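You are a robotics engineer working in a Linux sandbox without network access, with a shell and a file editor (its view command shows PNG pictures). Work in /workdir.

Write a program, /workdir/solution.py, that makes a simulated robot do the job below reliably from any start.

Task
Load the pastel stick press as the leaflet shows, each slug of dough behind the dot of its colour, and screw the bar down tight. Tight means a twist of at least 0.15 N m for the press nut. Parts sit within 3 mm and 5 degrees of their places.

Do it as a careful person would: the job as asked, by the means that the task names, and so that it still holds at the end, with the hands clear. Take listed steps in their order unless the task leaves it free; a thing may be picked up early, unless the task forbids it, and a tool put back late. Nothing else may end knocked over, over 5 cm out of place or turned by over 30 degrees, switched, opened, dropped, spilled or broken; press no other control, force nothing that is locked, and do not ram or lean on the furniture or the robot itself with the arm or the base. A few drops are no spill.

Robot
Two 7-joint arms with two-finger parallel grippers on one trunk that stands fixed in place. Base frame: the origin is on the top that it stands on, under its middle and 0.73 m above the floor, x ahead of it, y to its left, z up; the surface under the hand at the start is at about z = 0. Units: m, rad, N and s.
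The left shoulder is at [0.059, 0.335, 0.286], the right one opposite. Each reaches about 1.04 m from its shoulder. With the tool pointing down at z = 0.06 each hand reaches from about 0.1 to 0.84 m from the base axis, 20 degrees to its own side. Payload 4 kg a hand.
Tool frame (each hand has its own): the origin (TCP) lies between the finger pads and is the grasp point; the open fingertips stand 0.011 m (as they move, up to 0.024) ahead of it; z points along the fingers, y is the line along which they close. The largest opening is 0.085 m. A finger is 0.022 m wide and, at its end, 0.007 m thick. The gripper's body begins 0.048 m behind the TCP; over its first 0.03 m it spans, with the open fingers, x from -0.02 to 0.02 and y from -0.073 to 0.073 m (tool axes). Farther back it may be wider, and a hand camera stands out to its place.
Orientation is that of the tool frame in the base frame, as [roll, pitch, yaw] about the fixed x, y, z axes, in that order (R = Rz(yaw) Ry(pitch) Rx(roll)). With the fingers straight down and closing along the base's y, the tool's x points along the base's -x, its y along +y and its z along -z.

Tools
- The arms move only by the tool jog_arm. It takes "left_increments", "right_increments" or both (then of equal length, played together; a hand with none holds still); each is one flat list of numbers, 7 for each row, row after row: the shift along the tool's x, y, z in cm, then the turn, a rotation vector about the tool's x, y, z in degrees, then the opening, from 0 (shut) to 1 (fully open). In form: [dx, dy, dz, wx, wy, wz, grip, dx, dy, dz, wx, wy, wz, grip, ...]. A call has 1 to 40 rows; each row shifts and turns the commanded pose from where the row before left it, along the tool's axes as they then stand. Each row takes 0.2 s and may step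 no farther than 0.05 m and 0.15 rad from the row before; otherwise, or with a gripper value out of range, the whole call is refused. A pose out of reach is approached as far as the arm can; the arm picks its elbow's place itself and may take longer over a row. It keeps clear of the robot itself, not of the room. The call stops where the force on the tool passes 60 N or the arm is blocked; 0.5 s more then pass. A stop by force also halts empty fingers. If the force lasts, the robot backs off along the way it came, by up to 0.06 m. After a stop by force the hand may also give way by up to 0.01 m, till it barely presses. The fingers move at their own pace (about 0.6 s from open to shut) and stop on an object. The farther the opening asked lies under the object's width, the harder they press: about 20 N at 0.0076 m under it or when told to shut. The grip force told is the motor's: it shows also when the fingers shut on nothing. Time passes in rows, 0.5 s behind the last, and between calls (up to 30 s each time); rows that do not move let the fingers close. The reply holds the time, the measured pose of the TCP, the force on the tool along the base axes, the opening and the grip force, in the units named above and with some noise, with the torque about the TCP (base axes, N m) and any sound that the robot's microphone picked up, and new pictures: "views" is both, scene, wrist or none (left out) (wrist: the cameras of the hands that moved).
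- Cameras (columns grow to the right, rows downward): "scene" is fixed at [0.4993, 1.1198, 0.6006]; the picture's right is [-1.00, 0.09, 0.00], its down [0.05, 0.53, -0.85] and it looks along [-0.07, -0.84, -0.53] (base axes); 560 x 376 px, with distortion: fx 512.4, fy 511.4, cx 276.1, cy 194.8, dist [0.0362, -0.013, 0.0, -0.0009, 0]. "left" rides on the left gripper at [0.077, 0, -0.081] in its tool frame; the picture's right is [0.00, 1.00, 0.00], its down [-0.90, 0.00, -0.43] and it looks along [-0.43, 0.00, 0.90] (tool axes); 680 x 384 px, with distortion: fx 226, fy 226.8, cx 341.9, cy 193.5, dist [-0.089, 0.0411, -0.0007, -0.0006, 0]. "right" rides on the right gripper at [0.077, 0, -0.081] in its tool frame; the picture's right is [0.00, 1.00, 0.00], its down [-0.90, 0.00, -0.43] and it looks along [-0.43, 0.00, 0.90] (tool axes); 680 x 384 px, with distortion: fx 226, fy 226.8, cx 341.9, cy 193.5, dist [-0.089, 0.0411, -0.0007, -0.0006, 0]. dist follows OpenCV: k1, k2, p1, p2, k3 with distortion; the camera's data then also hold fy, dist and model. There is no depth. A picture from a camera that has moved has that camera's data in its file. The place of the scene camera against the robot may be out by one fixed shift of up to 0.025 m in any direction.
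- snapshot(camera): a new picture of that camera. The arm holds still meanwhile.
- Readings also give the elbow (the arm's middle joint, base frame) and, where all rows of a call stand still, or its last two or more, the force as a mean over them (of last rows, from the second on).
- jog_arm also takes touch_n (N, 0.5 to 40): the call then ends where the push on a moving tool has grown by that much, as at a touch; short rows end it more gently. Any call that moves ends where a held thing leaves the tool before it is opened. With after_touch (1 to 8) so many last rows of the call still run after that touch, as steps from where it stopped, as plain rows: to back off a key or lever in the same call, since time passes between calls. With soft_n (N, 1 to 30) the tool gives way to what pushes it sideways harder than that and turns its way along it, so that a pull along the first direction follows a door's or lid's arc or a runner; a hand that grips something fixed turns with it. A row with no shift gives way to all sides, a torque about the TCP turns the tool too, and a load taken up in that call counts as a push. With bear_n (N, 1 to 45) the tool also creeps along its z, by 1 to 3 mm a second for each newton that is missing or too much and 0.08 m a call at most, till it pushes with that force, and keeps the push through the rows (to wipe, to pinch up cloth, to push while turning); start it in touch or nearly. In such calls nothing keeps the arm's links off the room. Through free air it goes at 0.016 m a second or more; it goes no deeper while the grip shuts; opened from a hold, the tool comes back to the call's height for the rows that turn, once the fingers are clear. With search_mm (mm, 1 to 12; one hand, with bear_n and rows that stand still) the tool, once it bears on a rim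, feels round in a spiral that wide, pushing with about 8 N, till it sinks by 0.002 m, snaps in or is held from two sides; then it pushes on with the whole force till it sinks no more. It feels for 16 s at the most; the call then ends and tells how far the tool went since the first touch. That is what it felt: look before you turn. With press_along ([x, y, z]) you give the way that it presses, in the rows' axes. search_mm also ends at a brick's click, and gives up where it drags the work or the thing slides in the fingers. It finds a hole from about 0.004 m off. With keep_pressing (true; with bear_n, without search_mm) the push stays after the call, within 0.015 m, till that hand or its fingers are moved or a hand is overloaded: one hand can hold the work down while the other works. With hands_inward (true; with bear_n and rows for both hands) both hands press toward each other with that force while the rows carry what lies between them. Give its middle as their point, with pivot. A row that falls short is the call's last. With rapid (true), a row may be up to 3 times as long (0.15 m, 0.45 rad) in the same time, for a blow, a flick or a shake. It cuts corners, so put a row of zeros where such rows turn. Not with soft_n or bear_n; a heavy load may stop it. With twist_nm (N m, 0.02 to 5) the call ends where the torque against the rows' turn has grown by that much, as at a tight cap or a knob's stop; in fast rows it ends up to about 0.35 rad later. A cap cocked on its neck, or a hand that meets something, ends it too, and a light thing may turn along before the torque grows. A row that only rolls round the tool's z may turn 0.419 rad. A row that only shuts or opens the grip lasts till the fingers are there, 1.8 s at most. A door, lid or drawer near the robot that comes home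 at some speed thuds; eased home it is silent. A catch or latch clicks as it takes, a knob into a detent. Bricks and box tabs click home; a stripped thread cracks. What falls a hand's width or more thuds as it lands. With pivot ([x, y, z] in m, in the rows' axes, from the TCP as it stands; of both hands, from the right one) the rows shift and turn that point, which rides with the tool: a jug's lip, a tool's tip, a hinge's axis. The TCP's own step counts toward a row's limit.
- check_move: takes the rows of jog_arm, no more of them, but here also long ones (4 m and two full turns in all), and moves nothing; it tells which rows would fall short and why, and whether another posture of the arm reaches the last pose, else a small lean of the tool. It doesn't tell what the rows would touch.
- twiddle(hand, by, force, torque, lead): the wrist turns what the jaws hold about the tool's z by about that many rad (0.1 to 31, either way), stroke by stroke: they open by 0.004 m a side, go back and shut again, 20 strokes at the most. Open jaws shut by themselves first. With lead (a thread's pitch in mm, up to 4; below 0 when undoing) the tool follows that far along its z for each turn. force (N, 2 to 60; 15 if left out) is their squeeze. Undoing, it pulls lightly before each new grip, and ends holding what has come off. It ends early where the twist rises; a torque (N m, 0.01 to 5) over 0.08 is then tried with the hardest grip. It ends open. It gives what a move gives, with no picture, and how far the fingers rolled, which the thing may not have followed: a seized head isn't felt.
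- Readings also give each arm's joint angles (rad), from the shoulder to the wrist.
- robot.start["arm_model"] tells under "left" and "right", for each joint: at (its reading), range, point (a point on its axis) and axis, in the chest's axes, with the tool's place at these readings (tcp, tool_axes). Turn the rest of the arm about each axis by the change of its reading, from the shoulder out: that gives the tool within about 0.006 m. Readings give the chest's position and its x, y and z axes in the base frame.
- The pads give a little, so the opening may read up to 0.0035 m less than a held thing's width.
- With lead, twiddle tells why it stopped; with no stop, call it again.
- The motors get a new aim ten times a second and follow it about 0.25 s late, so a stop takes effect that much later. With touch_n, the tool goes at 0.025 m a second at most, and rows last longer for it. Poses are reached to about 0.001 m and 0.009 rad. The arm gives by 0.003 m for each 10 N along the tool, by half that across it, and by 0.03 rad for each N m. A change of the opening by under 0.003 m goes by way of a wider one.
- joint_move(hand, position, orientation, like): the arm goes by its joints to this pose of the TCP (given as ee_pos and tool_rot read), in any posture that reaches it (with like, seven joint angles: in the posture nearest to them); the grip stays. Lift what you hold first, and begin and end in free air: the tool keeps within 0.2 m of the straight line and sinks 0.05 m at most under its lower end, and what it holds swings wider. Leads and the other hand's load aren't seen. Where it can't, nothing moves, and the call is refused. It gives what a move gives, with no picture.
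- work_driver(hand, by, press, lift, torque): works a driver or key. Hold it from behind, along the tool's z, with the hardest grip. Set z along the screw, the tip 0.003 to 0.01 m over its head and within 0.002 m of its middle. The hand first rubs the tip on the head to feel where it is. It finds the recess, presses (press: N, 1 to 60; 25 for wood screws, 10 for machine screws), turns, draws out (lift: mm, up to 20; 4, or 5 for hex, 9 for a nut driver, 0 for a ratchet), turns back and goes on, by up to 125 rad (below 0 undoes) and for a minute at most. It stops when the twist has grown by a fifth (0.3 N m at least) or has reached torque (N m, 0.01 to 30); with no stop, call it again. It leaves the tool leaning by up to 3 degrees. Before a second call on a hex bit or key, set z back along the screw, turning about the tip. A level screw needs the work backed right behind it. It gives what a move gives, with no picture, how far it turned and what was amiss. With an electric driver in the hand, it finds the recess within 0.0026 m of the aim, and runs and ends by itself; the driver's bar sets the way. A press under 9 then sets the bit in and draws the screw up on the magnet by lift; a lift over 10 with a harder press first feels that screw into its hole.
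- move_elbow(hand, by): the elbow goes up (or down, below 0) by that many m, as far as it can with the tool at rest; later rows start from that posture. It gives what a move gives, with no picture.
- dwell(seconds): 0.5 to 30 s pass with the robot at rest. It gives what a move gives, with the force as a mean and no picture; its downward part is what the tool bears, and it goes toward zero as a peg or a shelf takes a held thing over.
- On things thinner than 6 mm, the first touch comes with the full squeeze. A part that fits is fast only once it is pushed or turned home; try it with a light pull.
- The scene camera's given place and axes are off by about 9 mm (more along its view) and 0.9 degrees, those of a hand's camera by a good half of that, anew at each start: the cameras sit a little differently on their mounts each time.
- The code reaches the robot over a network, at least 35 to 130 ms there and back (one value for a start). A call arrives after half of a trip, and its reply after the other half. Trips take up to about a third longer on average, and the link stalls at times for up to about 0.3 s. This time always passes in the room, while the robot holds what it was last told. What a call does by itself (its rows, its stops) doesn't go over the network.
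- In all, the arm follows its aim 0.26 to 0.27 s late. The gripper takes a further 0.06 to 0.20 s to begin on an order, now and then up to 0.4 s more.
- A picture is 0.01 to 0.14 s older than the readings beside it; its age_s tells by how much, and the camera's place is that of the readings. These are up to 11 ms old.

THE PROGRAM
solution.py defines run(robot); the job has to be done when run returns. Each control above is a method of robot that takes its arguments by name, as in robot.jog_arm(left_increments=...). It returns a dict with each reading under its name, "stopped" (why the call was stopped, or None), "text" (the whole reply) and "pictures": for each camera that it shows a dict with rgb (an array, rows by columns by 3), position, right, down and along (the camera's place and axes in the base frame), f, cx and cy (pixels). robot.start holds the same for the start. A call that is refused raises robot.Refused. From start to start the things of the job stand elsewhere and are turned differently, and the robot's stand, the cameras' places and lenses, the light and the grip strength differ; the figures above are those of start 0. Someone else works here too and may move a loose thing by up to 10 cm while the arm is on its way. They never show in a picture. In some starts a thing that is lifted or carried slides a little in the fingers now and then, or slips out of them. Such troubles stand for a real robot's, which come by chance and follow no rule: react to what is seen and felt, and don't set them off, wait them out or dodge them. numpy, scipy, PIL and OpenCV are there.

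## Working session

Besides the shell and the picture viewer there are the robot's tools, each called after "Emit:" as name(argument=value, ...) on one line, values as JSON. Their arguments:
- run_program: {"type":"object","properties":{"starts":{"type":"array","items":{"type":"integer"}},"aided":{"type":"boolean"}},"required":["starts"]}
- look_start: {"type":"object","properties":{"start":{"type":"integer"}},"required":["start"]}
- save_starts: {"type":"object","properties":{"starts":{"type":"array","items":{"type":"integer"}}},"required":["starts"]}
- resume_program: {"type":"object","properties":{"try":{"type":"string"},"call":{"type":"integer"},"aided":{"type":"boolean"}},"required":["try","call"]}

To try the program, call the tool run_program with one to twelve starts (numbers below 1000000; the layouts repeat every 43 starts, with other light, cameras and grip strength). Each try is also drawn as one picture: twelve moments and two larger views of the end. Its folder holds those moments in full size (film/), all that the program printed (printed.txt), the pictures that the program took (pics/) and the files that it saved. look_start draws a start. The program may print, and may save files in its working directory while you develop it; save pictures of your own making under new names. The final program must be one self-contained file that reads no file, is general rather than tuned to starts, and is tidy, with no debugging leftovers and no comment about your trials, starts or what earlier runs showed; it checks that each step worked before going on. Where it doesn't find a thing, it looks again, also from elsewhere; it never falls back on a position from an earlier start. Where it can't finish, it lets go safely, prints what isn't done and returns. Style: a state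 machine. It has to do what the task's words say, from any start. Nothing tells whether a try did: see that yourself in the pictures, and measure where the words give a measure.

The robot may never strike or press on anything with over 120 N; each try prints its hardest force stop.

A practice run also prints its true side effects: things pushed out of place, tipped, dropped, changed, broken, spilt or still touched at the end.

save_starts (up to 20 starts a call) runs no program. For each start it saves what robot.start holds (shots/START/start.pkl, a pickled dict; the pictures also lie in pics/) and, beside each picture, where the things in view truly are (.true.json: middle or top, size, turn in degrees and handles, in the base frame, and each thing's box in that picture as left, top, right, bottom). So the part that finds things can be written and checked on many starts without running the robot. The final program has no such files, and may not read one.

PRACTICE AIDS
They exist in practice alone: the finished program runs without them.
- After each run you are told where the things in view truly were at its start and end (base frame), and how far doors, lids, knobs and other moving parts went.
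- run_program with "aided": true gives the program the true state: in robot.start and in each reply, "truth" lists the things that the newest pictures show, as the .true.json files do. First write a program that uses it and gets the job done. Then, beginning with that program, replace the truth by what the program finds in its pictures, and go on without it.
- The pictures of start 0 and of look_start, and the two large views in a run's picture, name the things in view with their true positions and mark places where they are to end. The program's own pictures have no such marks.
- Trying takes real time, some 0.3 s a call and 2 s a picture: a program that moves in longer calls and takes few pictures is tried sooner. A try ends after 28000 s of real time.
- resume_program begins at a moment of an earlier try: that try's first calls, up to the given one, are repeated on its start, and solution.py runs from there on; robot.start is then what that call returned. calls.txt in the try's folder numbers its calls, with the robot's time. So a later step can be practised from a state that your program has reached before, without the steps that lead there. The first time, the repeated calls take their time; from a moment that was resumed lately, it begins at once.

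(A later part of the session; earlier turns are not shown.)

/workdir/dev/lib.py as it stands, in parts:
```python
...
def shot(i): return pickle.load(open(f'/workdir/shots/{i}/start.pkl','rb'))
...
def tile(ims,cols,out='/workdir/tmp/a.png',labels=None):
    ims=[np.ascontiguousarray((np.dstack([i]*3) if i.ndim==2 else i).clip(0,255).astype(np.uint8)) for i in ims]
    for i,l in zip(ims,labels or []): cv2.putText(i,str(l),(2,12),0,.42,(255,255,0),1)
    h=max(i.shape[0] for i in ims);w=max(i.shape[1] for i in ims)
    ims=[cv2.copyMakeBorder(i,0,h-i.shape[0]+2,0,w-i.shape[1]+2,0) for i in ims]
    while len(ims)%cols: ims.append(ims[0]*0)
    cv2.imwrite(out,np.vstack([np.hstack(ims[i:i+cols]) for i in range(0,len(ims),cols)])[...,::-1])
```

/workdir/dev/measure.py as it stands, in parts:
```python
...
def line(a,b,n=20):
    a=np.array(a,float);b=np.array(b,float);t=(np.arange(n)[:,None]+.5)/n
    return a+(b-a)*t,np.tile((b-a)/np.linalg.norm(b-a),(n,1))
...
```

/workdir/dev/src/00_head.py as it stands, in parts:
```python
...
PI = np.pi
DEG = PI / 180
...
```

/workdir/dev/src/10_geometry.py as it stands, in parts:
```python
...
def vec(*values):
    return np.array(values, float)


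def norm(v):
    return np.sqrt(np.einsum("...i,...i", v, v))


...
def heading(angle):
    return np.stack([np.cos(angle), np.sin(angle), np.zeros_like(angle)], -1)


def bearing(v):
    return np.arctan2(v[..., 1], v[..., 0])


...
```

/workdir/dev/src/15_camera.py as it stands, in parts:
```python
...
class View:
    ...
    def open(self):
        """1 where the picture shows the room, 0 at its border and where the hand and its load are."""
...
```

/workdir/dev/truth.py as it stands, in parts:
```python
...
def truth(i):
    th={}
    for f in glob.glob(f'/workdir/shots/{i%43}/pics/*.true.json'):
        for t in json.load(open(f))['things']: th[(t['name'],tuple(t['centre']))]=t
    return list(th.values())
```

```bash
cd /workdir && cat dev/src/20_arm.py dev/src/25_plan.py
```

```text
# ---------------------------------------------------------------- the arms

UPPER_ARM, FOREARM, WRIST_TO_TCP = 421.0, 314.3, 309.5
REACH_MIN, REACH_MAX = 255.0, 724.0       # shoulder to wrist
SWING_RADIUS = 265.0                      # the wrist passes its own shoulder at least this far off
ROLL_MARGIN = 20 * DEG                    # kept from the ends of the last joint


class Arm:
    """One arm: its readings, the pose it was last told, and what it can reach."""

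    def __init__(self, link, name):
        self.link, self.name = link, name
        model = link.robot.start["arm_model"][name]
        chest = vec(*link.robot.start["chest position"])
        self.shoulder = 1000 * (chest + vec(*model["point"][0][:2], model["point"][1][2]))
        self.mirror = -np.sign(model["axis"][0][2])
        self.aim = self.pose
        self.opening = self.gap
        self.lens, self.calibrated = Lens(), False
        self.first_view = View(link.pictures[name], self.lens, self.pose, self.gap)
        self.load = None               # what the hand holds, in the tool frame

    def reading(self, key):
        return self.link.readings[f"{self.name}_{key}"]

    @property
    def pose(self):
        return Pose(1000 * vec(*self.reading("ee_pos")),
                    Rotation.from_euler("xyz", self.reading("tool_rot")).as_matrix())

    @property
    def gap(self):
        return 1000 * self.reading("finger_gap")

    # -- reach

    @staticmethod
    def wrist(pose):
        return pose.at - WRIST_TO_TCP * pose.axes[:, 2]

    def elbow(self, pose):
        """Where the elbow is when it stands upright over the line to the wrist."""
        span = self.wrist(pose) - self.shoulder
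        length = np.clip(norm(span), 150.0, UPPER_ARM + FOREARM - 0.1)
        along = (length ** 2 + UPPER_ARM ** 2 - FOREARM ** 2) / (2 * length)
        ahead = unit(span)
        return self.shoulder + along * ahead + np.sqrt(UPPER_ARM ** 2 - along ** 2) * unit(UP - ahead[2] * ahead)

    def posture(self, pose):
        """The joint angles that reach pose with the elbow upright."""
        wrist, elbow = self.wrist(pose), self.elbow(pose)
        azimuth = bearing(wrist - self.shoulder)
        upper, fore = (np.arctan2(v @ heading(azimuth), v[2]) for v in (elbow - self.shoulder, wrist - elbow))
        fore = upper + (fore - upper) % (2 * PI)
        rest = (yawed(azimuth) @ turn(vec(0, fore, 0))).T @ pose.axes
        twist = wrap(np.arctan2(rest[1, 2], rest[0, 2]), PI)
        rest = yawed(-twist) @ rest
        bend = np.arctan2(rest[0, 2], rest[2, 2])
        roll = bearing((turn(vec(0, -bend, 0)) @ rest)[:, 0])
        m = self.mirror
        return vec(-m * azimuth, upper, 0, fore - upper, -m * twist, bend, m * wrap(roll - PI))

    def reaches(self, pose):
        if not REACH_MIN <= norm(self.wrist(pose) - self.shoulder) <= REACH_MAX:
            return False
        joints = np.abs(self.posture(pose))
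        return joints[1] < 2.1 and joints[4] < 1.25 and joints[5] < 1.95 and joints[6] < PI - ROLL_MARGIN

    def drawn_in(self, pose):
        """The pose, shifted level toward the shoulder as far as is needed to reach it."""
        span = self.wrist(pose) - self.shoulder
        excess = norm(span[:2]) - np.sqrt(REACH_MAX ** 2 - span[2] ** 2)
        return pose.shifted(-max(excess, 0) * heading(bearing(span)))

    def swing(self, start, end):
        """Poses from start to end that pass round the shoulder and keep off the last joint's stop."""
        ends = []
        for pose in (start, end):
            wrist = self.wrist(pose) - self.shoulder
            lean, yaw = lean_and_yaw(pose.axes)
            roll = -self.mirror * self.posture(pose)[6]
            facing = roll + wrap(yaw - bearing(wrist) - PI - roll)
            ends.append(np.r_[wrist, yawed(-bearing(wrist)) @ lean, facing, min(norm(wrist[:2]), SWING_RADIUS)])
        fine = []
        for share in np.linspace(0, 1, 3 + int(norm(end.at - start.at) / 15 + 8 * abs(ends[1][6] - ends[0][6])))[1:-1]:
            mix = ends[0] + share * (ends[1] - ends[0])
            azimuth = bearing(mix[:3])
            wrist = heading(azimuth) * max(norm(mix[:2]), mix[7]) + UP * mix[2]
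            axes = yawed(azimuth) @ turn(mix[3:6]) @ tool_axes(mix[6] + PI)
            fine.append(Pose(self.shoulder + wrist + WRIST_TO_TCP * axes[:, 2], axes))
        return fine + [end]

    def balls(self, poses, gap, load=None):
        """For each pose, the centres of balls that fill the arm, the hand and its load; and their radii."""
        hand = hand_balls(round(gap))
        hand = hand + np.outer(np.clip(-0.06 * hand[:, 2], 0, 8), (0, 0, 0, 1))
        hand = np.vstack([hand, load.balls]) if load else hand
        centres = [np.vstack([pose.outer(hand[:, :3]), np.linspace([self.wrist(pose), self.shoulder], self.elbow(pose), 7)[1:].reshape(-1, 3)])
                   for pose in poses]
        return np.array(centres), np.r_[hand[:, 3], np.full(12, 50.0)]

    # -- moves

    def rows(self, path):
        rows, last = [], self.aim
        for goal in path:
            for pose in straight(last, goal, 49.0, 0.148):
                step = last.inverse() @ pose
                grip = np.clip(self.opening / FULL_GAP, 0, 1)
                rows.append((pose, [*(step.at / 10), *(turn_of(step.axes) / DEG), grip]))
                last = pose
        return rows

    def increments(self, rows):
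        return {f"{self.name}_increments": [float(value) for _, row in rows for value in row]}

    def follow(self, path, look=False, **options):
        """Moves along the poses. Gives whether a touch ended the move; any other stop is a Trouble."""
        rows = self.rows(path)
        for first in range(0, len(rows), 40):
            batch = rows[first:first + 40]
            views = "wrist" if look and first + 40 >= len(rows) else "none"
            reply = self.link.call("jog_arm", views=views, **self.increments(batch), **options)
            short = [text for key, text in reply.items() if "out of reach" in key]
            if reply["stopped"] and "as was asked" in reply["stopped"]:
                way = unit(batch[-1][0].at - self.aim.at)
                self.aim = self.aim.shifted(way * ((self.pose.at - self.aim.at) @ way))
                return True
            if reply["stopped"] or short:
                self.aim = self.pose
                raise Trouble(f"the {self.name} arm stopped: {reply['stopped'] or short[0]}")
            self.aim = batch[-1][0]
        return False

    def move(self, pose, pace=44.0, ease=2.0, **options):
        return self.follow(paced(self.aim, [pose], pace, min(pace, ease)), **options)

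    def can_move(self, pose):
        reply = self.link.robot.check_move(**self.increments(self.rows([pose])))
        return not any("fall short" in key for key in reply)

    def set_opening(self, gap):
        self.opening = gap
        self.follow([self.aim] * 2)

    def view(self):
        """The picture that came with the last move, or a new one."""
        if self.name not in self.link.pictures:
            self.follow([self.aim], look=True)
        return View(self.link.pictures[self.name], self.lens, self.pose, self.gap, copy(self.load))

    @property
    def askew(self):
        """Whether the elbow has wandered from upright."""
        return (norm(1000 * vec(*self.reading("elbow")) - self.elbow(self.aim)) > 90
                or np.abs(self.posture(self.aim) - self.reading("joint angles"))[4:].max() > 0.3)

    def straighten(self):
        """Brings the elbow back upright if it has wandered; the hand must be in free air."""
        if not self.askew:
            return
        try:
            self.link.call("joint_move", hand=self.name, position=list(self.aim.at / 1000), like=list(self.posture(self.aim)),
                           orientation=list(Rotation.from_matrix(self.aim.axes).as_euler("xyz")))
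            self.aim = self.pose
        except self.link.robot.Refused:
            pass


class Link:
    """The robot's controls, with the newest readings and pictures."""

    def __init__(self, robot):
        self.robot = robot
        self.readings = dict(robot.start)
        self.pictures = robot.start["pictures"]

    def call(self, control, **arguments):
        reply = getattr(self.robot, control)(**arguments)
        self.readings.update(reply)
        self.pictures = reply["pictures"]
        return reply


# ---------------------------------------------------------------- the steps of the leaflet, and how to take them

@dataclass(frozen=True)
class Step:
    """One part to go onto the press. Heights are those of the part's foot."""
    name: str
    shape: Shape
    x: float
    mouth: float       # where it first meets the press
    release: float     # where the hand lets go
    seat: float        # where it comes to rest


RAMMER_SEAT = STUD_TOP + SLUGS[0].height
BAR_SEAT = RAMMER_SEAT + RAMMER.height
TUBE_TOP, NUT_START, NUT_SEAT = DECK + TUBE.height, POST_TOP - 6, BAR_SEAT + BAR.height
STEPS = ([Step(f"tube {i + 1}", TUBE, x, STUD_TOP, DECK, DECK) for i, x in enumerate(SLOTS)]
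         + [Step(PLATE.name, PLATE, 0, POST_TOP, COLLAR_TOP, COLLAR_TOP)]
         + [Step(slug.name, slug, x, TUBE_TOP, TUBE_TOP - 15, STUD_TOP) for slug, x in zip(SLUGS, SLOTS)]
         + [Step(f"rammer {i + 1}", RAMMER, x, TUBE_TOP, RAMMER_SEAT, RAMMER_SEAT) for i, x in enumerate(SLOTS)]
         + [Step(BAR.name, BAR, 0, POST_TOP, BAR_SEAT, BAR_SEAT)]
         + [Step(f"nut {i + 1}", NUT, x, POST_TOP, NUT_START, NUT_START) for i, x in enumerate(POSTS)])

BITES = {TUBE: 24.0, PLATE: 8.0, RAMMER: 17.0, BAR: 11.5, NUT: 9.5, **dict.fromkeys(SLUGS, 14.0)}    # fingers' overlap
PITCHES = vec(0, -12, 12, -24, 24, -35, 35, -45, 45) * DEG
SPINS = np.arange(0, 360, 15) * DEG
AMPLE = 30.0                           # more clearance than this is not worked out
PEDESTAL = Shape("pedestal", "", [rod(48, 0, 200)])
TRUNK = Thing(Shape("trunk", "", [rod(55, 0, 650)]), level_pose(0, 0))


@dataclass
class Plan:
    """How one part is to be picked up and where it is to be put."""
    arm: Arm
    grasp: Pose
    load: Thing        # the part in the tool frame
    width: float
    opening: float
    cost: float
    goal: Pose = None  # of the part
    staged: bool = False


class Planner:
    """Chooses grasps, ways and viewpoints that are in reach and clear of all that is known."""

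    def __init__(self, bench, arms):
        self.bench, self.arms = bench, arms
        self.shunned = []              # poses of the hand that have given trouble
        self.used_eyes = []

    def clearance(self, arm, poses, gap, load=None, ignore=(), alone=False):
        """For each pose, how far the arm and its load keep from all else; alone leaves out the other arm."""
        centres, radii = arm.balls(poses, gap, load)
        radii = np.broadcast_to(radii, centres.shape[:2])
        room = (self.leeway() - self.bench.overhang(centres)).min(-1)
        room[:, -12:] = np.inf
        room[centres[..., 2] < radii + 0.5] = 0
        body = [TRUNK] + [Thing(PEDESTAL, level_pose(*each.shoulder[:2])) for each in self.arms]
        for thing in self.bench.besides(*ignore) + body:
            near = norm(centres - thing.middle) < thing.shape.extent + radii + AMPLE
            room[near] = np.minimum(room[near], thing.distance(centres[near]))
        for other in () if alone else set(self.arms) - {arm}:
            (places,), sizes = other.balls([other.aim], other.gap)
            bulky = radii > 15
            apart = norm(centres[bulky][:, None] - places) - sizes - 25
            room[bulky] = np.minimum(room[bulky], apart.min(1))
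        return np.minimum((room - radii).min(1), AMPLE)

    def leeway(self):
        """How far a hand may pass beyond each side of the bench: not at all on the side behind the leaflet."""
        sides = heading(bearing(self.bench.frame.axes[:, 0]) + np.arange(4) * PI / 2)
        for leaflet in self.bench.every(LEAFLET):
            return np.where(sides @ leaflet.axis < -0.6, 0.0, 130.0)
        return np.full(4, 30.0)

    def dislike(self, pose):
        return sum(15 for bad in self.shunned if norm(bad.at - pose.at) < 40 and bad.angle_to(pose) < 0.45)

    # -- grasps

    def grasps(self, arm, part, pitch):
        """The ways in which this arm can pick the part up with this pitch of the fingers."""
        shape, bite = part.shape, BITES[part.shape]
        upended = Pose(UP * shape.height, turn(vec(PI, 0, 0)))
        options = []
        for end in (0, 1):
            frame = part.pose @ upended if end else part.pose
            if frame.axes[2, 2] < (0.5 if end and shape is RAMMER else -0.4):
                continue
            width = 2 * shape.solids[0, 4] if end and shape is RAMMER else shape.width
            for spin, x in [(spin, 0) for spin in SPINS] if shape.round else [(s, x) for s in (0, PI) for x in range(-45, 46, 15)]:
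                axes = tool_axes(spin, pitch)
                grasp = frame @ Pose(vec(x, 0, shape.height - bite + 8) - (fingertip(width) - 8) * axes[:, 2], axes)
                corners = grasp.outer(np.array([(a, b * (width / 2 + 7), fingertip(width)) for a in (-11, 11) for b in (-1, 1)]))
                floor = min(self.bench.ground(corners).max(), part.middle[2] - 6) if shape.round else 0.0
                lift = max(0.0, floor + 2 - corners[:, 2].min())
                grasp = grasp.shifted(UP * lift)
                if lift < 9 and grasp.axes[2, 2] < -0.5 and arm.reaches(grasp) and arm.reaches(grasp.shifted(UP * 100)):
                    load = Thing(shape, grasp.inverse() @ (part.pose if shape is RAMMER else frame))
                    cost = abs(pitch) / DEG / 5 + abs(x) / 10 + lift / 2 + self.dislike(grasp) + self.strain(arm, grasp)
                    options.append((grasp, load, width, cost + 0.8 * arm.aim.angle_to(grasp)))
        plans = []
        for spare in (12.0, 7.0, 3.5) if options else ():
            opening = options[0][2] + 2 * spare
            rooms = self.clearance(arm, [option[0] for option in options], opening, ignore=[part], alone=True)
            plans += [Plan(arm, grasp, load, width, opening, cost + 30 / min(room, spare))
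                      for (grasp, load, width, cost), room in zip(options, rooms) if room > 1]
        return plans

    @staticmethod
    def strain(arm, pose):
        """Grows as a pose nears the limits of the arm."""
        span, joints = norm(arm.wrist(pose) - arm.shoulder), np.abs(arm.posture(pose))
        return max(0, span - 690, 290 - span) / 8 + 8 * max(0, joints[6] - 2.4) + 2 * joints[4]

    def puttings(self, plan, goal, ignore):
        """The turns of the goal in which the hand can put its load there, each with its cost."""
        goals = [Pose(goal.at, yawed(spin) @ goal.axes) for spin in (SPINS if plan.load.shape.round else (0, PI))]
        options = [(goal, goal @ plan.load.pose.inverse()) for goal in goals]
        options = [(goal, pose) for goal, pose in options if pose.axes[2, 2] < -0.5 and plan.arm.reaches(pose)
                   and plan.arm.reaches(Pose(at_height(pose.at, 185), pose.axes))]
        rooms = self.clearance(plan.arm, [pose for _, pose in options], plan.width + 10, None, ignore, True) if options else []
        return [(goal, pose, 30 / min(room, 10) + self.dislike(pose) + self.strain(plan.arm, pose)
                 + 2 * abs(pose.axes[:, 1] @ self.bench.base.pose.axes[:, 0]))
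                for (goal, pose), room in zip(options, rooms) if room > 1]

    def transfer(self, part, goals, arms):
        """The best plan to bring the part to one of the goals, or None."""
        best = None
        for rank, arm in enumerate(arms):
            for pitch in PITCHES:
                if best and best.cost < 25 * rank + abs(pitch) / DEG / 5 + 6:
                    break
                for plan in sorted(self.grasps(arm, part, pitch), key=lambda plan: plan.cost)[:1 if part.upright else 6]:
                    roll = arm.posture(plan.grasp)[6]
                    for goal, pose, cost in (option for goal in goals for option in self.puttings(plan, goal, [part])):
                        cost += plan.cost + 25 * rank + 0.2 * abs(arm.posture(pose)[6] - roll)
                        if not best or cost < best.cost:
                            best = Plan(arm, plan.grasp, plan.load, plan.width, plan.opening, cost, goal)
        return best

    def free_spots(self, near):
        """A few clear places on the bench, in easy reach of the working arm."""
        spots = self.bench.spots(near, 900, 20)
        span = norm((spots - self.arms[0].shoulder)[:, :2])
        merit = np.minimum(self.bench.room(spots + UP * 8), 75) - norm(spots - near) / 20
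        merit *= (span > 290) & (span < 620) & (self.bench.overhang(spots).max(-1) < -70) & (norm(spots) > 200)
        return spots[peaks(spots, merit, 5, 80)]

    def plan(self, part, step):
        """Straight onto the press where that is possible; else to a place on the bench from which it will be."""
        plan = None
        if part.upright or not part.shape.round:
            plan = self.transfer(part, [self.bench.base.pose @ level_pose(step.x, 0, step.release)], self.arms)
        if not plan and part.shape.round:
            headlong = part.shape is RAMMER and part.axis[2] < -0.5
            rest = Pose(UP * 16, turn(vec(PI / 2, 0, 0))) if headlong else level_pose(0, 0)
            plan = self.transfer(part, [rest.shifted(spot) for spot in self.free_spots(part.middle)], self.arms)
            if plan:
                plan.staged, plan.cost = True, plan.cost + 30
        return plan

    def nut_grip(self, nut):
        """The arm and the pose with which to turn a nut."""
        options = []
        for rank, arm in enumerate(self.arms):
            at = nut.pose.at + UP * (NUT.height - BITES[NUT] + 1 + fingertip(NUT.width))
            pose = Pose(at, tool_axes(bearing(at - arm.shoulder) + PI))
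            span = norm(arm.wrist(pose.shifted(UP * 15)) - arm.shoulder)
            options.append((max(span - REACH_MAX, REACH_MIN - span, 0) + rank + self.dislike(pose), arm, pose))
        return min(options, key=lambda option: option[0])[1:]

    # -- ways

    def route(self, arm, goal):
        """The lowest clear way from where the hand is to the goal."""
        start, ways = arm.aim, []
        gap = max(arm.gap, arm.opening)
        enough = min(14, self.clearance(arm, [start, goal], gap, arm.load).min() - 1)
        hanging = 25 if not arm.load else 25 + arm.load.shape.height - BITES[arm.load.shape]
        for height in hanging + vec(80, 110, 150, 190, 240, 300, 360):
            ends = [Pose(at_height(pose.at, max(height, pose.at[2])), pose.axes) for pose in (start, goal)]
            way = [arm.drawn_in(pose) for pose in [ends[0], *arm.swing(*ends)]]
            room = self.clearance(arm, way, gap, arm.load).min()
            if room >= enough:
                return way + [goal]
            ways.append((room, way))
        room, way = max(ways, key=lambda option: option[0])
        if room < 2:
            raise Trouble(f"the {arm.name} hand has no clear way")
        return way + [goal]

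    def parking(self, arm, away_from):
        """A pose high over the bench, out of the way."""
        poses = [Pose(at_height(arm.shoulder + 250 * heading(azimuth), 470), tool_axes(azimuth + PI))
                 for azimuth in np.arange(-90, 91, 10) * DEG]
        rooms = self.clearance(arm, poses, FULL_GAP, alone=True)
        return max(zip(poses, rooms), key=lambda option: norm(option[0].at - away_from) + 30 * option[1])[0]

    # -- viewpoints

    def stations(self, arm, camera, spots, count):
        """Poses high over the bench that together show the spots best, away from those used before."""
        poses = [Pose(at_height(arm.shoulder + radius * heading(azimuth), 325), tool_axes(azimuth + roll))
                 for radius in (290, 400, 510, 620) for azimuth in np.arange(-PI / 2, PI / 2, 90 / radius)
                 for roll in vec(35, 90, 180, 270, 325) * DEG]
        poses = [pose for pose, room in zip(poses, self.clearance(arm, poses, FULL_GAP))
                 if room > 15 and not self.dislike(pose)]
        cameras = [camera.taken_from(pose) for pose in poses]
        covers, eyes = np.array([each.cover(spots) for each in cameras]), np.array([each.eye.at for each in cameras])
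        fresh = np.prod([np.where(norm(eyes - eye) < 40, 0.7, 1) for eye in self.used_eyes], 0) * np.ones(len(poses))
        chosen, total = [], 1.0
        for _ in range(min(count, len(poses))):
            best = np.argmax(fresh * (covers / total ** 2).sum(1))
            chosen.append(poses[best])
            self.used_eyes.append(eyes[best])
            total = total + covers[best]
            fresh *= np.minimum(norm(eyes - eyes[best]) / 150, 1)
        tour = [arm.aim]
        while chosen:
            here = arm.posture(tour[-1])
            tour.append(chosen.pop(np.argmin([norm(arm.posture(pose) - here) for pose in chosen])))
        return tour[1:]

    def viewpoints(self, arm, target, axes, sights):
        """Poses with about these axes that show the target from close by, along each (sideways, forward) sight."""
        chosen = []
        for sideways, forward in sights:
            options = []
            for distance in (175, 215, 260, 320):
                for share in (1, 0.6, 0.25):
                    for pitch in (0, -0.3, 0.3):
                        leaning = axes @ turn(vec(0, pitch, 0))
                        sight = unit(vec(-np.tan(forward * DEG), np.tan(share * sideways * DEG), 1))
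                        pose = Pose(target - leaning @ (CAMERA_MOUNT.at + distance * sight), leaning)
                        if pose.at[2] > 105 and leaning[2, 2] < -0.6 and arm.reaches(pose):
                            options.append((distance / 100 + 2 * (1 - share) + 2 * abs(pitch) + self.dislike(pose), pose))
            poses = [pose for _, pose in sorted(options, key=lambda option: option[0])]
            rooms = self.clearance(arm, poses, arm.opening, arm.load) if poses else []
            chosen += [pose for pose, room in zip(poses, rooms) if room > 14][:1]
        return chosen
```

```bash
cd /workdir && cat dev/src/30_job.py dev/hooks.py dev/harness.py dev/build.py dev/lib.py
```

```text
# ---------------------------------------------------------------- the job

SIDE_SIGHTS = [(-36, 8), (36, 8)]
ALL_SIGHTS = [(-36, 8), (0, 33), (36, 8)]
SQUEEZE = 9.0                          # how far under a part's width the fingers are told to shut
TIGHT, TORQUE = 0.15, 0.27             # N m: what counts as tight, and what the nuts are given
THREAD = 1.25                          # the posts' pitch
FEELING = [vec(0, 0, 0), *1.3 * heading(vec(0, 2, 1, 3) * PI / 2), *2.4 * heading(vec(0, 4, 1, 5, 3, 7, 2, 6) * PI / 4)]
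MOST_FAILURES = 7                      # of any one step


class State(Enum):
    PREPARE = auto()
    SURVEY = auto()
    CHOOSE = auto()
    LOCATE = auto()
    PICK = auto()
    SET_DOWN = auto()
    INSERT = auto()
    VERIFY = auto()
    SCREW = auto()
    INSPECT = auto()
    RECOVER = auto()
    RETIRE = auto()
    DONE = auto()


class Job:
    """The state machine. Each state is the method of its name, which gives the next state."""

    def __init__(self, robot):
        self.link = Link(robot)
        self.arms = [Arm(self.link, name) for name in ("left", "right")]      # the working arm comes first
        self.arm = None                # the arm in use
        self.bench = Bench()
        self.planner = Planner(self.bench, self.arms)
        self.centre = None             # of the work
        self.loaded = {}               # step: part
        self.turns = []                # nuts yet to be turned, with their torques
        self.step = self.part = self.plan = None
        self.failures = Counter()
        self.inspected = False

    def run(self):
        state = State.PREPARE
        while state is not State.DONE:
            try:
                state = getattr(self, state.name.lower())()
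            except (Trouble, self.link.robot.Refused) as trouble:
                print(f"{state.name.lower()}: {trouble}")
                self.failures[self.step] += 1
                state = State.RECOVER if self.failures[self.step] <= MOST_FAILURES else State.RETIRE

    # -- moving and looking

    def travel(self, goal, look=False):
        arm = self.arm
        try:
            arm.follow(paced(arm.aim, self.planner.route(arm, goal), ease=2.0) + [goal] * look, look=look)
        except Trouble:
            self.planner.shunned.append(goal)
            raise
        self.check_hold()

    def check_hold(self):
        if self.arm.load and abs(self.arm.gap - self.plan.width) > 4.5:
            raise Trouble(f"the {self.arm.load.shape.name} is not in the fingers")

    def rise(self, height):
        aim = self.arm.aim
        if aim.at[2] < height:
            self.arm.move(self.arm.drawn_in(Pose(at_height(aim.at, height), aim.axes)), ease=10.0)

    def park(self):
        self.rise(330)
        self.travel(self.planner.parking(self.arm, self.centre))
        self.arm.straighten()

    def use(self, arm):
        """Changes to this arm, with the other one parked and this one's camera calibrated."""
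        if arm is not self.arm:
            self.park()
            self.arm = arm
        if not arm.calibrated:
            marks = [copy(thing) for thing in self.bench.every(BASE, PLATE, BAR, LEAFLET, *RACKS)]
            views = self.overview(np.vstack([mark.balls[::40, :3] for mark in marks]), 7)
            for reach in (8, 6, 4, 3):
                fit(marks, views, self.bench.loose(TUBE, RAMMER, *SLUGS), LEVEL_PLAY / 100, lens=arm.lens, reach=reach)
            arm.calibrated = True
        if arm.askew:
            self.rise(260)
            arm.straighten()

    def look_from(self, poses):
        views = []
        for pose in poses:
            self.travel(pose, look=True)
            views.append(self.arm.view())
        return views

    def overview(self, spots, count):
        arm = self.arm
        arm.opening = FULL_GAP
        self.rise(330)
        views = []
        for station in self.planner.stations(arm, arm.first_view, spots, count):
            views += self.look_from([station])
            arm.straighten()
        return views

    def close_views(self, target, axes, sights):
        poses = self.planner.viewpoints(self.arm, target, axes, sights)
        if not poses:
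            raise Trouble("there is no place to look from")
        if norm(poses[0].at - self.arm.aim.at) > norm(poses[-1].at - self.arm.aim.at):
            poses.reverse()
        return self.look_from(poses)

    def measure_press(self, x, axes):
        """Looks at the press about x from two sides, and measures its base again."""
        base = self.bench.base
        views = self.close_views(base.pose.outer(vec(x, 0, 45)), axes, SIDE_SIGHTS)
        if not self.bench.refind(base, views, 0.3):
            raise Trouble("the press is not where it was")
        return views

    # -- states

    def prepare(self):
        """Finds the bench in the first pictures, picks the arm nearer to the work and parks the other."""
        scene = View(self.link.robot.start["pictures"]["scene"], Lens())
        self.centre = self.bench.trace_outline([scene] + [arm.first_view for arm in self.arms])
        self.arms.sort(key=lambda arm: norm(arm.shoulder - self.centre))
        for self.arm in self.arms:
            self.rise(330)
        self.park()
        return State.SURVEY

    def survey(self):
        """Looks over the whole work, each time from new places, for all things not known."""
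        arm, bench = self.arms[0], self.bench
        if arm.calibrated:
            self.use(arm)
        spots = bench.spots(self.centre, 1100, 40)
        views = self.overview(spots[norm(spots - self.centre) < 480 + 40 * self.failures[self.step]], 12)
        if not arm.calibrated:
            bench.calibrate(arm.lens, views, self.centre)
            views = [view.renewed() for view in views]
            arm.calibrated = True
            bench.trace_outline(views)
        bench.things = bench.every(BASE, LEAFLET) + list(bench.seats)
        bench.take_stock(views, self.centre, 1200)
        return State.CHOOSE

    def choose(self):
        """Takes the leaflet's next step, and the part for it that is surest and easiest to fetch."""
        self.step = next((step for step in STEPS if step not in self.loaded), None)
        if not self.step:
            return State.SCREW if self.turns else State.INSPECT
        parts = self.bench.loose(self.step.shape)
        plans = [(part, plan) for part in parts if (plan := self.planner.plan(part, self.step))]
        if not plans:
            self.bench.things = self.bench.besides(*parts)
            self.bench.phantoms += [part.middle for part in parts]
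            raise Trouble(f"no {self.step.shape.name} is in {'reach' if parts else 'view'}")
        self.part, self.plan = min(plans, key=lambda pair: pair[1].cost + 40 * (pair[0].score < CLEARLY))
        return State.LOCATE

    def locate(self):
        """Measures the part and its neighbours from close by, and plans the grasp anew."""
        bench, part = self.bench, self.part
        self.use(self.plan.arm)
        self.arm.opening = 60.0
        expected = part.middle
        views = self.close_views(expected, self.plan.grasp.axes, ALL_SIGHTS)
        if not bench.refind(part, views):
            bench.phantoms.append(expected)
            raise Trouble(f"the {part.shape.name} is not where it was seen")
        for thing in bench.besides(part, bench.base, *bench.every(LEAFLET), *bench.seats):
            if thing.distance(part.middle) < 90 and sum(view.cover(thing.middle) > 0.8 for view in views) > 1:
                bench.refind(thing, views)
        self.plan = self.planner.plan(part, self.step)
        if not self.plan or self.plan.arm is not self.arm or norm(part.middle - expected) > 35:
            raise Trouble(f"the {part.shape.name} needs another approach")
        return State.PICK

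    def pick(self):
        """Makes sure that the part is still there, grips it and lifts it."""
        arm, plan, part = self.arm, self.plan, self.part
        arm.opening = plan.opening
        self.travel(plan.grasp.shifted(UP * 45), look=True)
        if self.bench.has_moved(part, arm.view()):
            raise Trouble(f"the {part.shape.name} has been moved")
        self.planner.shunned.append(plan.grasp)
        if not arm.can_move(plan.grasp):
            raise Trouble(f"the {part.shape.name} is out of reach")
        if arm.move(plan.grasp, pace=5.0, touch_n=5) and arm.pose.at[2] > plan.grasp.at[2] + 2.5:
            raise Trouble(f"the fingers met something on the way to the {part.shape.name}")
        arm.set_opening(plan.width - SQUEEZE)
        held = arm.pose.inverse() @ plan.grasp @ plan.load.pose
        arm.load = Thing(part.shape, Pose(held.at * (1, 0, 1), plan.load.pose.axes))
        self.bench.things.remove(part)
        self.check_hold()
        arm.move(arm.aim.shifted(UP * 14), pace=5.0, ease=5.0)
        self.check_hold()
        self.planner.shunned.pop()
        return State.SET_DOWN if plan.staged else State.INSERT

    def holding_at(self, pose):
        """The pose of the hand that has its load in this pose."""
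        return pose @ self.arm.load.pose.inverse()

    def let_go(self):
        arm = self.arm
        self.part.pose = arm.pose @ arm.load.pose
        arm.load = None
        self.bench.things.append(self.part)
        arm.set_opening(self.plan.width + 10)
        arm.move(arm.aim.shifted(UP * 32), pace=8.0, ease=8.0)

    def set_down(self):
        """Stands the part on a clear place of the bench, to grip it afresh from there."""
        down = self.holding_at(self.plan.goal)
        self.travel(down.shifted(UP * 15))
        self.arm.move(down.shifted(-UP * 5), pace=2.0, touch_n=3)
        self.let_go()
        return State.CHOOSE

    def align(self, pose):
        """Corrects what the arm's readings show it to be off by."""
        arm = self.arm
        for _ in range(3):
            held = arm.pose @ arm.load.pose
            miss = (pose.at - held.at) * (1, 1, 0)
            twist = 0.0 if arm.load.shape.round else wrap(bearing(pose.axes[:, 0]) - bearing(held.axes[:, 0]))
            if norm(miss) + POST_X * abs(twist) < 0.5:
                return
            arm.follow([Pose(arm.aim.at + 0.7 * miss, yawed(0.7 * twist) @ arm.aim.axes)])

    def insert(self):
        """Lowers the part onto its place by feel, and tries a little to the side wherever it is caught."""
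        arm, step, bench = self.arm, self.step, self.bench
        seat = bench.base.pose.inverse() @ self.plan.goal
        self.measure_press(step.x, self.holding_at(self.plan.goal).axes)
        goal = bench.base.pose @ seat
        over = goal.shifted(UP * (step.mouth + 5 - step.release))
        self.travel(self.holding_at(over).shifted(UP * 12))
        for offset in FEELING:
            aim = over.shifted(arm.aim.axes @ offset * (1, 1, 0))
            arm.move(self.holding_at(aim), pace=3.0, ease=1.0)
            self.align(aim)
            arm.move(arm.aim.shifted(UP * (step.release - over.at[2] - 2)), pace=3.0, touch_n=4)
            self.check_hold()
            foot = (arm.pose @ arm.load.pose).at[2]
            if foot < step.release + 2.5:
                self.let_go()
                return State.VERIFY
            arm.move(arm.aim.shifted(UP * max(over.at[2] - foot, 3)), pace=5.0, ease=5.0)
        raise Trouble(f"the {step.shape.name} does not go onto its place")

    def verify(self):
        """Looks whether the part sits in its place."""
        step, part, bench = self.step, self.part, self.bench
        self.loaded[step] = part
        bench.seats[part] = level_pose(step.x, 0, step.seat)
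        part.pose = bench.base.pose @ bench.seats[part]
        self.arm.opening = 60.0
        self.check_seats([step], self.measure_press(step.x, self.arm.aim.axes))
        if step is STEPS[-1]:
            first, second = bench.every(NUT)[::-1]
            self.turns = [(first, 0.06), (second, TORQUE), (first, TORQUE), (second, TORQUE)]
        return State.CHOOSE

    def check_seats(self, steps, views):
        for step in steps:
            if not self.bench.sits(self.loaded[step], views):
                part = self.loaded.pop(step)
                del self.bench.seats[part]
                self.bench.things.remove(part)
                raise Trouble(f"{step.name} is not in its place")

    def screw(self):
        """Turns the next nut down until its twist rises to the torque."""
        nut, torque = self.turns[0]
        arm, grip = self.planner.nut_grip(nut)
        self.use(arm)
        arm.opening = NUT.width + 16
        self.measure_press(self.bench.seats[nut].at[0], grip.axes)
        grip = self.planner.nut_grip(nut)[1]
        self.travel(grip.shifted(UP * 25))
        arm.move(grip, pace=5.0, touch_n=5)
        for _ in range(6):
            reply = self.link.call("twiddle", hand=arm.name, by=20, force=15, torque=torque, lead=THREAD)
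            arm.aim, arm.opening = arm.pose, NUT.width + 16
            height = max(NUT_SEAT, nut.pose.at[2] - THREAD * abs(reply.get("fingers rolled", 0)) / (2 * PI))
            self.bench.seats[nut] = self.bench.seats[nut].shifted(UP * (height - nut.pose.at[2]))
            nut.pose = self.bench.base.pose @ self.bench.seats[nut]
            arm.move(arm.aim.shifted(UP * 22), pace=8.0)
            if "rose" in (reply["stopped"] or ""):
                self.turns.pop(0)
                return State.CHOOSE
            grip = self.planner.nut_grip(nut)[1]
            self.travel(grip.shifted(UP * 22))
            arm.move(grip, pace=5.0, touch_n=5)
        raise Trouble("a nut does not come tight")

    def inspect(self):
        """Looks over the loaded press once more."""
        self.use(self.arms[0])
        self.arm.opening = 60.0
        axes = tool_axes(bearing(self.bench.base.middle - self.arm.shoulder) + PI)
        self.check_seats(STEPS, self.measure_press(0, axes))
        self.inspected = True
        return State.RETIRE

    def recover(self):
        """Gets the hand clear, and finds again whatever has gone astray."""
        arm, bench = self.arm, self.bench
        if not arm or not self.arms[0].calibrated:
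            return State.PREPARE
        lost = arm.load and abs(arm.gap - self.plan.width) > 4.5
        if lost:
            arm.load = None
            arm.set_opening(max(self.plan.opening, arm.gap + 6))
        self.rise(200 if not arm.load else 230)
        if arm.load:
            return State.SET_DOWN if self.plan.staged else State.INSERT
        if lost or not bench.every(BASE) or self.step and not bench.loose(self.step.shape):
            return State.SURVEY
        return State.CHOOSE

    def retire(self):
        """Puts down what is held, takes the hand clear and tells what is not done."""
        try:
            if self.arm:
                self.rise(330)
        except (Trouble, self.link.robot.Refused) as trouble:
            print(f"retire: {trouble}")
        undone = [step.name for step in STEPS if step not in self.loaded]
        undone += ["tightening the nuts"] * bool(undone or self.turns)
        print("Not done: " + ", ".join(undone) if undone else "The press is loaded and both nuts are tight.")
        return State.DONE


def run(robot):
    Job(robot).run()
import sys as _sys
np.set_printoptions(suppress=True,linewidth=200,precision=1)
cv2.setNumThreads(1)
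_G={}
def _true(thing,mid=None):
    mid=thing.middle if mid is None else mid;k=thing.shape.name.split()[-1]
    T=[t for t in _G['rec'].truth or [] if k in t['name']]
    if not T: return ''
    t=min(T,key=lambda t:norm(1000*vec(*t['centre'])-mid));return f"err{mid-1000*vec(*t['centre'])}"+(f" tilt{t['tilt']}" if t['tilt'] else '')
def _after(cls,name,f):
    g=getattr(cls,name)
    def h(s,*a,**k):
        r=g(s,*a,**k);f(s,r,*a,**k);return r
    setattr(cls,name,h)
def _state(name):
    g=getattr(Job,name)
    def h(s):
        R=_G['rec'];P(f'[{R.n} {R.clock:.0f}s r{_time.time()-R.t0:.0f}] {name.upper()}',s.step.name if s.step and name!='choose' else '')
        try: r=g(s)
        except (Trouble,R.Refused) as e: P(f'!!! [{R.n}] {name} {s.step and s.step.name}:',e);raise
        if name=='survey':
            for t in s.bench.loose(BASE,LEAFLET,PLATE,BAR,*RACKS,*SLUGS,NUT,RAMMER,TUBE): P('    ',t.shape.name,t.middle,round(t.score,2),'' if t.upright else t.axis,_true(t))
            P('    lens',s.arm.lens.error,s.bench.low,s.bench.high)
        if name=='locate' and s.plan: p=s.plan;P('   plan',p.arm.name,p.grasp.at,'pitch',round(np.arcsin(p.grasp.axes[2,0])/DEG),'open',p.opening,'cost',round(p.cost),'STAGED'*p.staged)
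        if name=='pick' and s.arm.load: a=s.arm;P('   held gap',round(a.gap,1),a.load.pose.at,_true(a.load,a.pose.outer(a.load.middle)))
        return r
    setattr(Job,name,h)
for _s in State:
    if _s is not State.DONE: _state(_s.name.lower())
_after(Bench,'refind',lambda s,r,t,v,*a:P('   refind',t.shape.name,r,t.middle,round(t.score,2),_true(t)))
_after(Job,'align',lambda s,r,p:P('   aligned',_G['rec'].n,(s.arm.pose@s.arm.load.pose).at-p.at,'aim',s.arm.aim.at-s.arm.pose.at,_true(s.arm.load,s.arm.pose.outer(s.arm.load.middle))))
_after(Arm,'move',lambda s,r,p,**k:'touch_n' in k and P('   touch',r,s.pose.at-p.at,'foot',s.load and round((s.pose@s.load.pose).at[2],1),'F',s.reading('force')))
def run(robot):
    _G['rec']=R=_Rec(robot)
    try: _G['job']=Job(R);_G['job'].run()
    except Exception: P(_tb.format_exc());print(_tb.format_exc()[-600:])
    P('END',R.n,R.clock,round(_time.time()-R.t0))


# ======== development harness (not part of the final program)
import pickle as _pickle, time as _time, traceback as _tb
_LOG = open('log.txt', 'w')
def P(*a): print(*a, file=_LOG, flush=True)
class _Rec:
    def __init__(s, robot):
        s.r = robot; s.Refused = robot.Refused; s.start = robot.start; s.f = open('rec.pkl', 'wb'); s.n = 0
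        s.truth = robot.start.get('truth'); s.t0 = _time.time(); s.clock = 0
        s.save('start', {}, robot.start)
    def save(s, name, kw, r):
        if isinstance(r, dict):
            r = dict(r); r['pictures'] = {c: dict(p, rgb=cv2.imencode('.png', p['rgb'])[1]) for c, p in r.get('pictures', {}).items()}
        _pickle.dump((name, kw, r), s.f); s.f.flush()
        if s.f.tell() > 35e6: s.k = getattr(s, 'k', 0) + 1; s.f = open(f'rec{s.k}.pkl', 'wb')
    def __getattr__(s, name):
        if name == 'k': raise AttributeError
        def call(**kw):
            try: r = getattr(s.r, name)(**kw)
            except s.Refused as e:
                s.save(name, kw, str(e)); P('REFUSED', name, e); raise
            s.n += 1; s.save(name, kw, r); s.truth = r.get('truth', s.truth); s.clock = r.get('clock', s.clock)
            odd = [l for l in r['text'].split('\n') if not l.startswith(('left_', 'right_', 'clock', 'chest', 'left joints', 'right joints', 'every row', 'truth')) and 'as was asked' not in l and l and l != 'taken']
            if odd: P(f'  [{s.n} {name}]', odd)
            return r
        return call
import sys,glob
# build.py final | dev [extra.py]
s=''.join(open(f).read().rstrip()+'\n\n\n' for f in sorted(glob.glob('/workdir/dev/src/*.py'))).rstrip()+'\n'
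if sys.argv[1]=='dev':
    s+=open('/workdir/dev/harness.py').read()+open('/workdir/dev/hooks.py').read()
    for f in sys.argv[2:]: s+=open(f).read()
compile(s,'s','exec');open('/workdir/solution.py','w').write(s);print(len(s.split('\n')),'lines')
import glob,pickle,sys,time,os
sys.path.insert(0,'/workdir/dev')
for _f in sorted(glob.glob('/workdir/dev/src/*.py')): exec(compile(open(_f).read(),_f,'exec'),globals())
from truth import truth
np.set_printoptions(suppress=True,linewidth=200,precision=2)
def shot(i): return pickle.load(open(f'/workdir/shots/{i}/start.pkl','rb'))
def records(d):
    d=glob.glob(f'/workdir/runs/{d}')[0];last={}
    for f in sorted(glob.glob(d+'/rec*.pkl'),key=lambda s:(len(s),s)):
        f=open(f,'rb')
        while True:
            try:
                name,kw,r=pickle.load(f)
                if isinstance(r,dict): r={**last,**r};last={k:v for k,v in r.items() if k.startswith(('left_','right_','clock'))}
                yield name,kw,r
            except (EOFError,pickle.UnpicklingError): break
def decode(p): return dict(p,rgb=cv2.imdecode(p['rgb'],1)) if p['rgb'].ndim==1 else p
def tool_of(r,n): return Pose(1000*vec(*r[n+'_ee_pos']),Rotation.from_euler('xyz',r[n+'_tool_rot']).as_matrix())
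def views_of(r,lenses):
    return [View(decode(p),lenses.setdefault(n,Lens()),*(() if n=='scene' else (tool_of(r,n),1000*r[n+'_finger_gap']))) for n,p in r['pictures'].items()]
def tile(ims,cols,out='/workdir/tmp/a.png',labels=None):
    ims=[np.ascontiguousarray((np.dstack([i]*3) if i.ndim==2 else i).clip(0,255).astype(np.uint8)) for i in ims]
    for i,l in zip(ims,labels or []): cv2.putText(i,str(l),(2,12),0,.42,(255,255,0),1)
    h=max(i.shape[0] for i in ims);w=max(i.shape[1] for i in ims)
    ims=[cv2.copyMakeBorder(i,0,h-i.shape[0]+2,0,w-i.shape[1]+2,0) for i in ims]
    while len(ims)%cols: ims.append(ims[0]*0)
    cv2.imwrite(out,np.vstack([np.hstack(ims[i:i+cols]) for i in range(0,len(ims),cols)])[...,::-1])
```

View /workdir/start0/pics/000_scene.png

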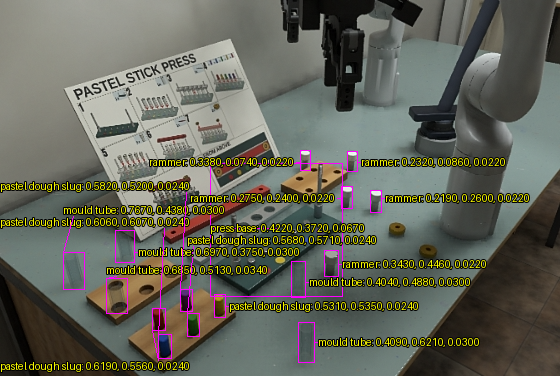

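```bash
cd /workdir && cat dev/truth.py && cat > tmp/t.py <<'E'
exec(open('dev/lib.py').read())
im=np.full((900,1000,3),255,np.uint8)
def px(p): return (int(300+p[0]*.7),int(600-p[1]*.7))
for i in range(43):
    s=shot(i);m=-1 if i in (2,3,5,6,10,15,16,17,26,30,33,36,38,39,42) else 1
    M=vec(1,m,1)
    for t in truth(i):
        c={'tube':(0,160,160),'slug':(255,0,0),'rammer':(90,90,90),'base':(0,0,255)}[t['name'].split()[-1]]
        cv2.circle(im,px(1000*vec(*t['centre'])*M),5 if 'base' in t['name'] else 2,c,-1)
    o=[]
    for n,y in (('left',330),('right',-330)):
        p=1000*vec(*s[n+'_ee_pos']);cv2.line(im,px(vec(60,y,0)*M),px(p*M),(200,200,0),1)
        o.append((round(m*bearing(p-vec(60,y,0))/DEG),round(norm((p-vec(60,y,0))[:2])),round(p[2])))
    print(i,o[::m],end=' | ')
for d in (440,500): cv2.line(im,px(d*heading(-PI/4)-600*heading(PI/4)),px(d*heading(-PI/4)+1200*heading(PI/4)),(0,0,0),1)
cv2.circle(im,px((0,0)),38,(0,0,0),1)
tile([im],1)
E
python3 tmp/t.py; ls runs | tail -5; ls runs/018_start0 runs/018_start0/film
```

```text
import json,glob,numpy as np
def truth(i):
    th={}
    for f in glob.glob(f'/workdir/shots/{i%43}/pics/*.true.json'):
        for t in json.load(open(f))['things']: th[(t['name'],tuple(t['centre']))]=t
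    return list(th.values())
0 [(24, 322, 338), (50, 489, 311)] | 1 [(19, 394, 287), (50, 485, 272)] | 2 [(26, 366, 317), (39, 617, 305)] | 3 [(27, 425, 287), (47, 574, 264)] | 4 [(36, 473, 262), (47, 463, 260)] | 5 [(37, 470, 246), (52, 506, 353)] | 6 [(23, 375, 336), (38, 614, 307)] | 7 [(31, 390, 310), (50, 490, 314)] | 8 [(27, 501, 245), (51, 493, 269)] | 9 [(29, 435, 348), (46, 567, 302)] | 10 [(22, 390, 344), (37, 604, 301)] | 11 [(30, 492, 257), (53, 509, 287)] | 12 [(36, 472, 251), (47, 463, 260)] | 13 [(36, 473, 298), (52, 508, 278)] | 14 [(36, 369, 344), (50, 490, 304)] | 15 [(20, 411, 318), (51, 493, 270)] | 16 [(28, 433, 345), (37, 604, 312)] | 17 [(22, 451, 251), (51, 497, 327)] | 18 [(25, 369, 335), (52, 501, 287)] | 19 [(33, 483, 301), (49, 479, 336)] | 20 [(24, 495, 286), (50, 491, 270)] | 21 [(29, 436, 314), (47, 461, 275)] | 22 [(15, 356, 282), (49, 482, 323)] | 23 [(37, 503, 290), (49, 482, 288)] | 24 [(24, 372, 349), (51, 493, 278)] | 25 [(39, 479, 272), (50, 491, 285)] | 26 [(28, 442, 263), (39, 616, 302)] | 27 [(31, 489, 278), (51, 499, 334)] | 28 [(28, 423, 290), (49, 481, 340)] | 29 [(19, 337, 313), (47, 460, 334)] | 30 [(21, 383, 306), (46, 564, 352)] | 31 [(37, 486, 290), (50, 486, 332)] | 32 [(20, 388, 264), (51, 496, 338)] | 33 [(26, 499, 261), (47, 572, 260)] | 34 [(40, 494, 269), (50, 490, 244)] | 35 [(34, 478, 253), (49, 481, 252)] | 36 [(24, 485, 297), (47, 465, 274)] | 37 [(31, 496, 281), (46, 457, 345)] | 38 [(35, 459, 309), (49, 482, 248)] | 39 [(21, 424, 305), (50, 488, 243)] | 40 [(23, 464, 332), (48, 472, 316)] | 41 [(37, 491, 294), (49, 482, 310)] | 42 [(33, 502, 282), (47, 571, 298)] | 017_start78
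017_start82
018_start0
018_start3
019_start3
runs/018_start0:
calls.txt
film
film.png
log.txt
pics
printed.txt
rec.pkl
solution.py

runs/018_start0/film:
00_0s.png
01_0s.png
02_0s.png
03_6s.png
04_6s.png
05_6s.png
06_6s.png
07_6s.png
08_6s.png
09_10s.png
10_10s.png
11_10s.png
```

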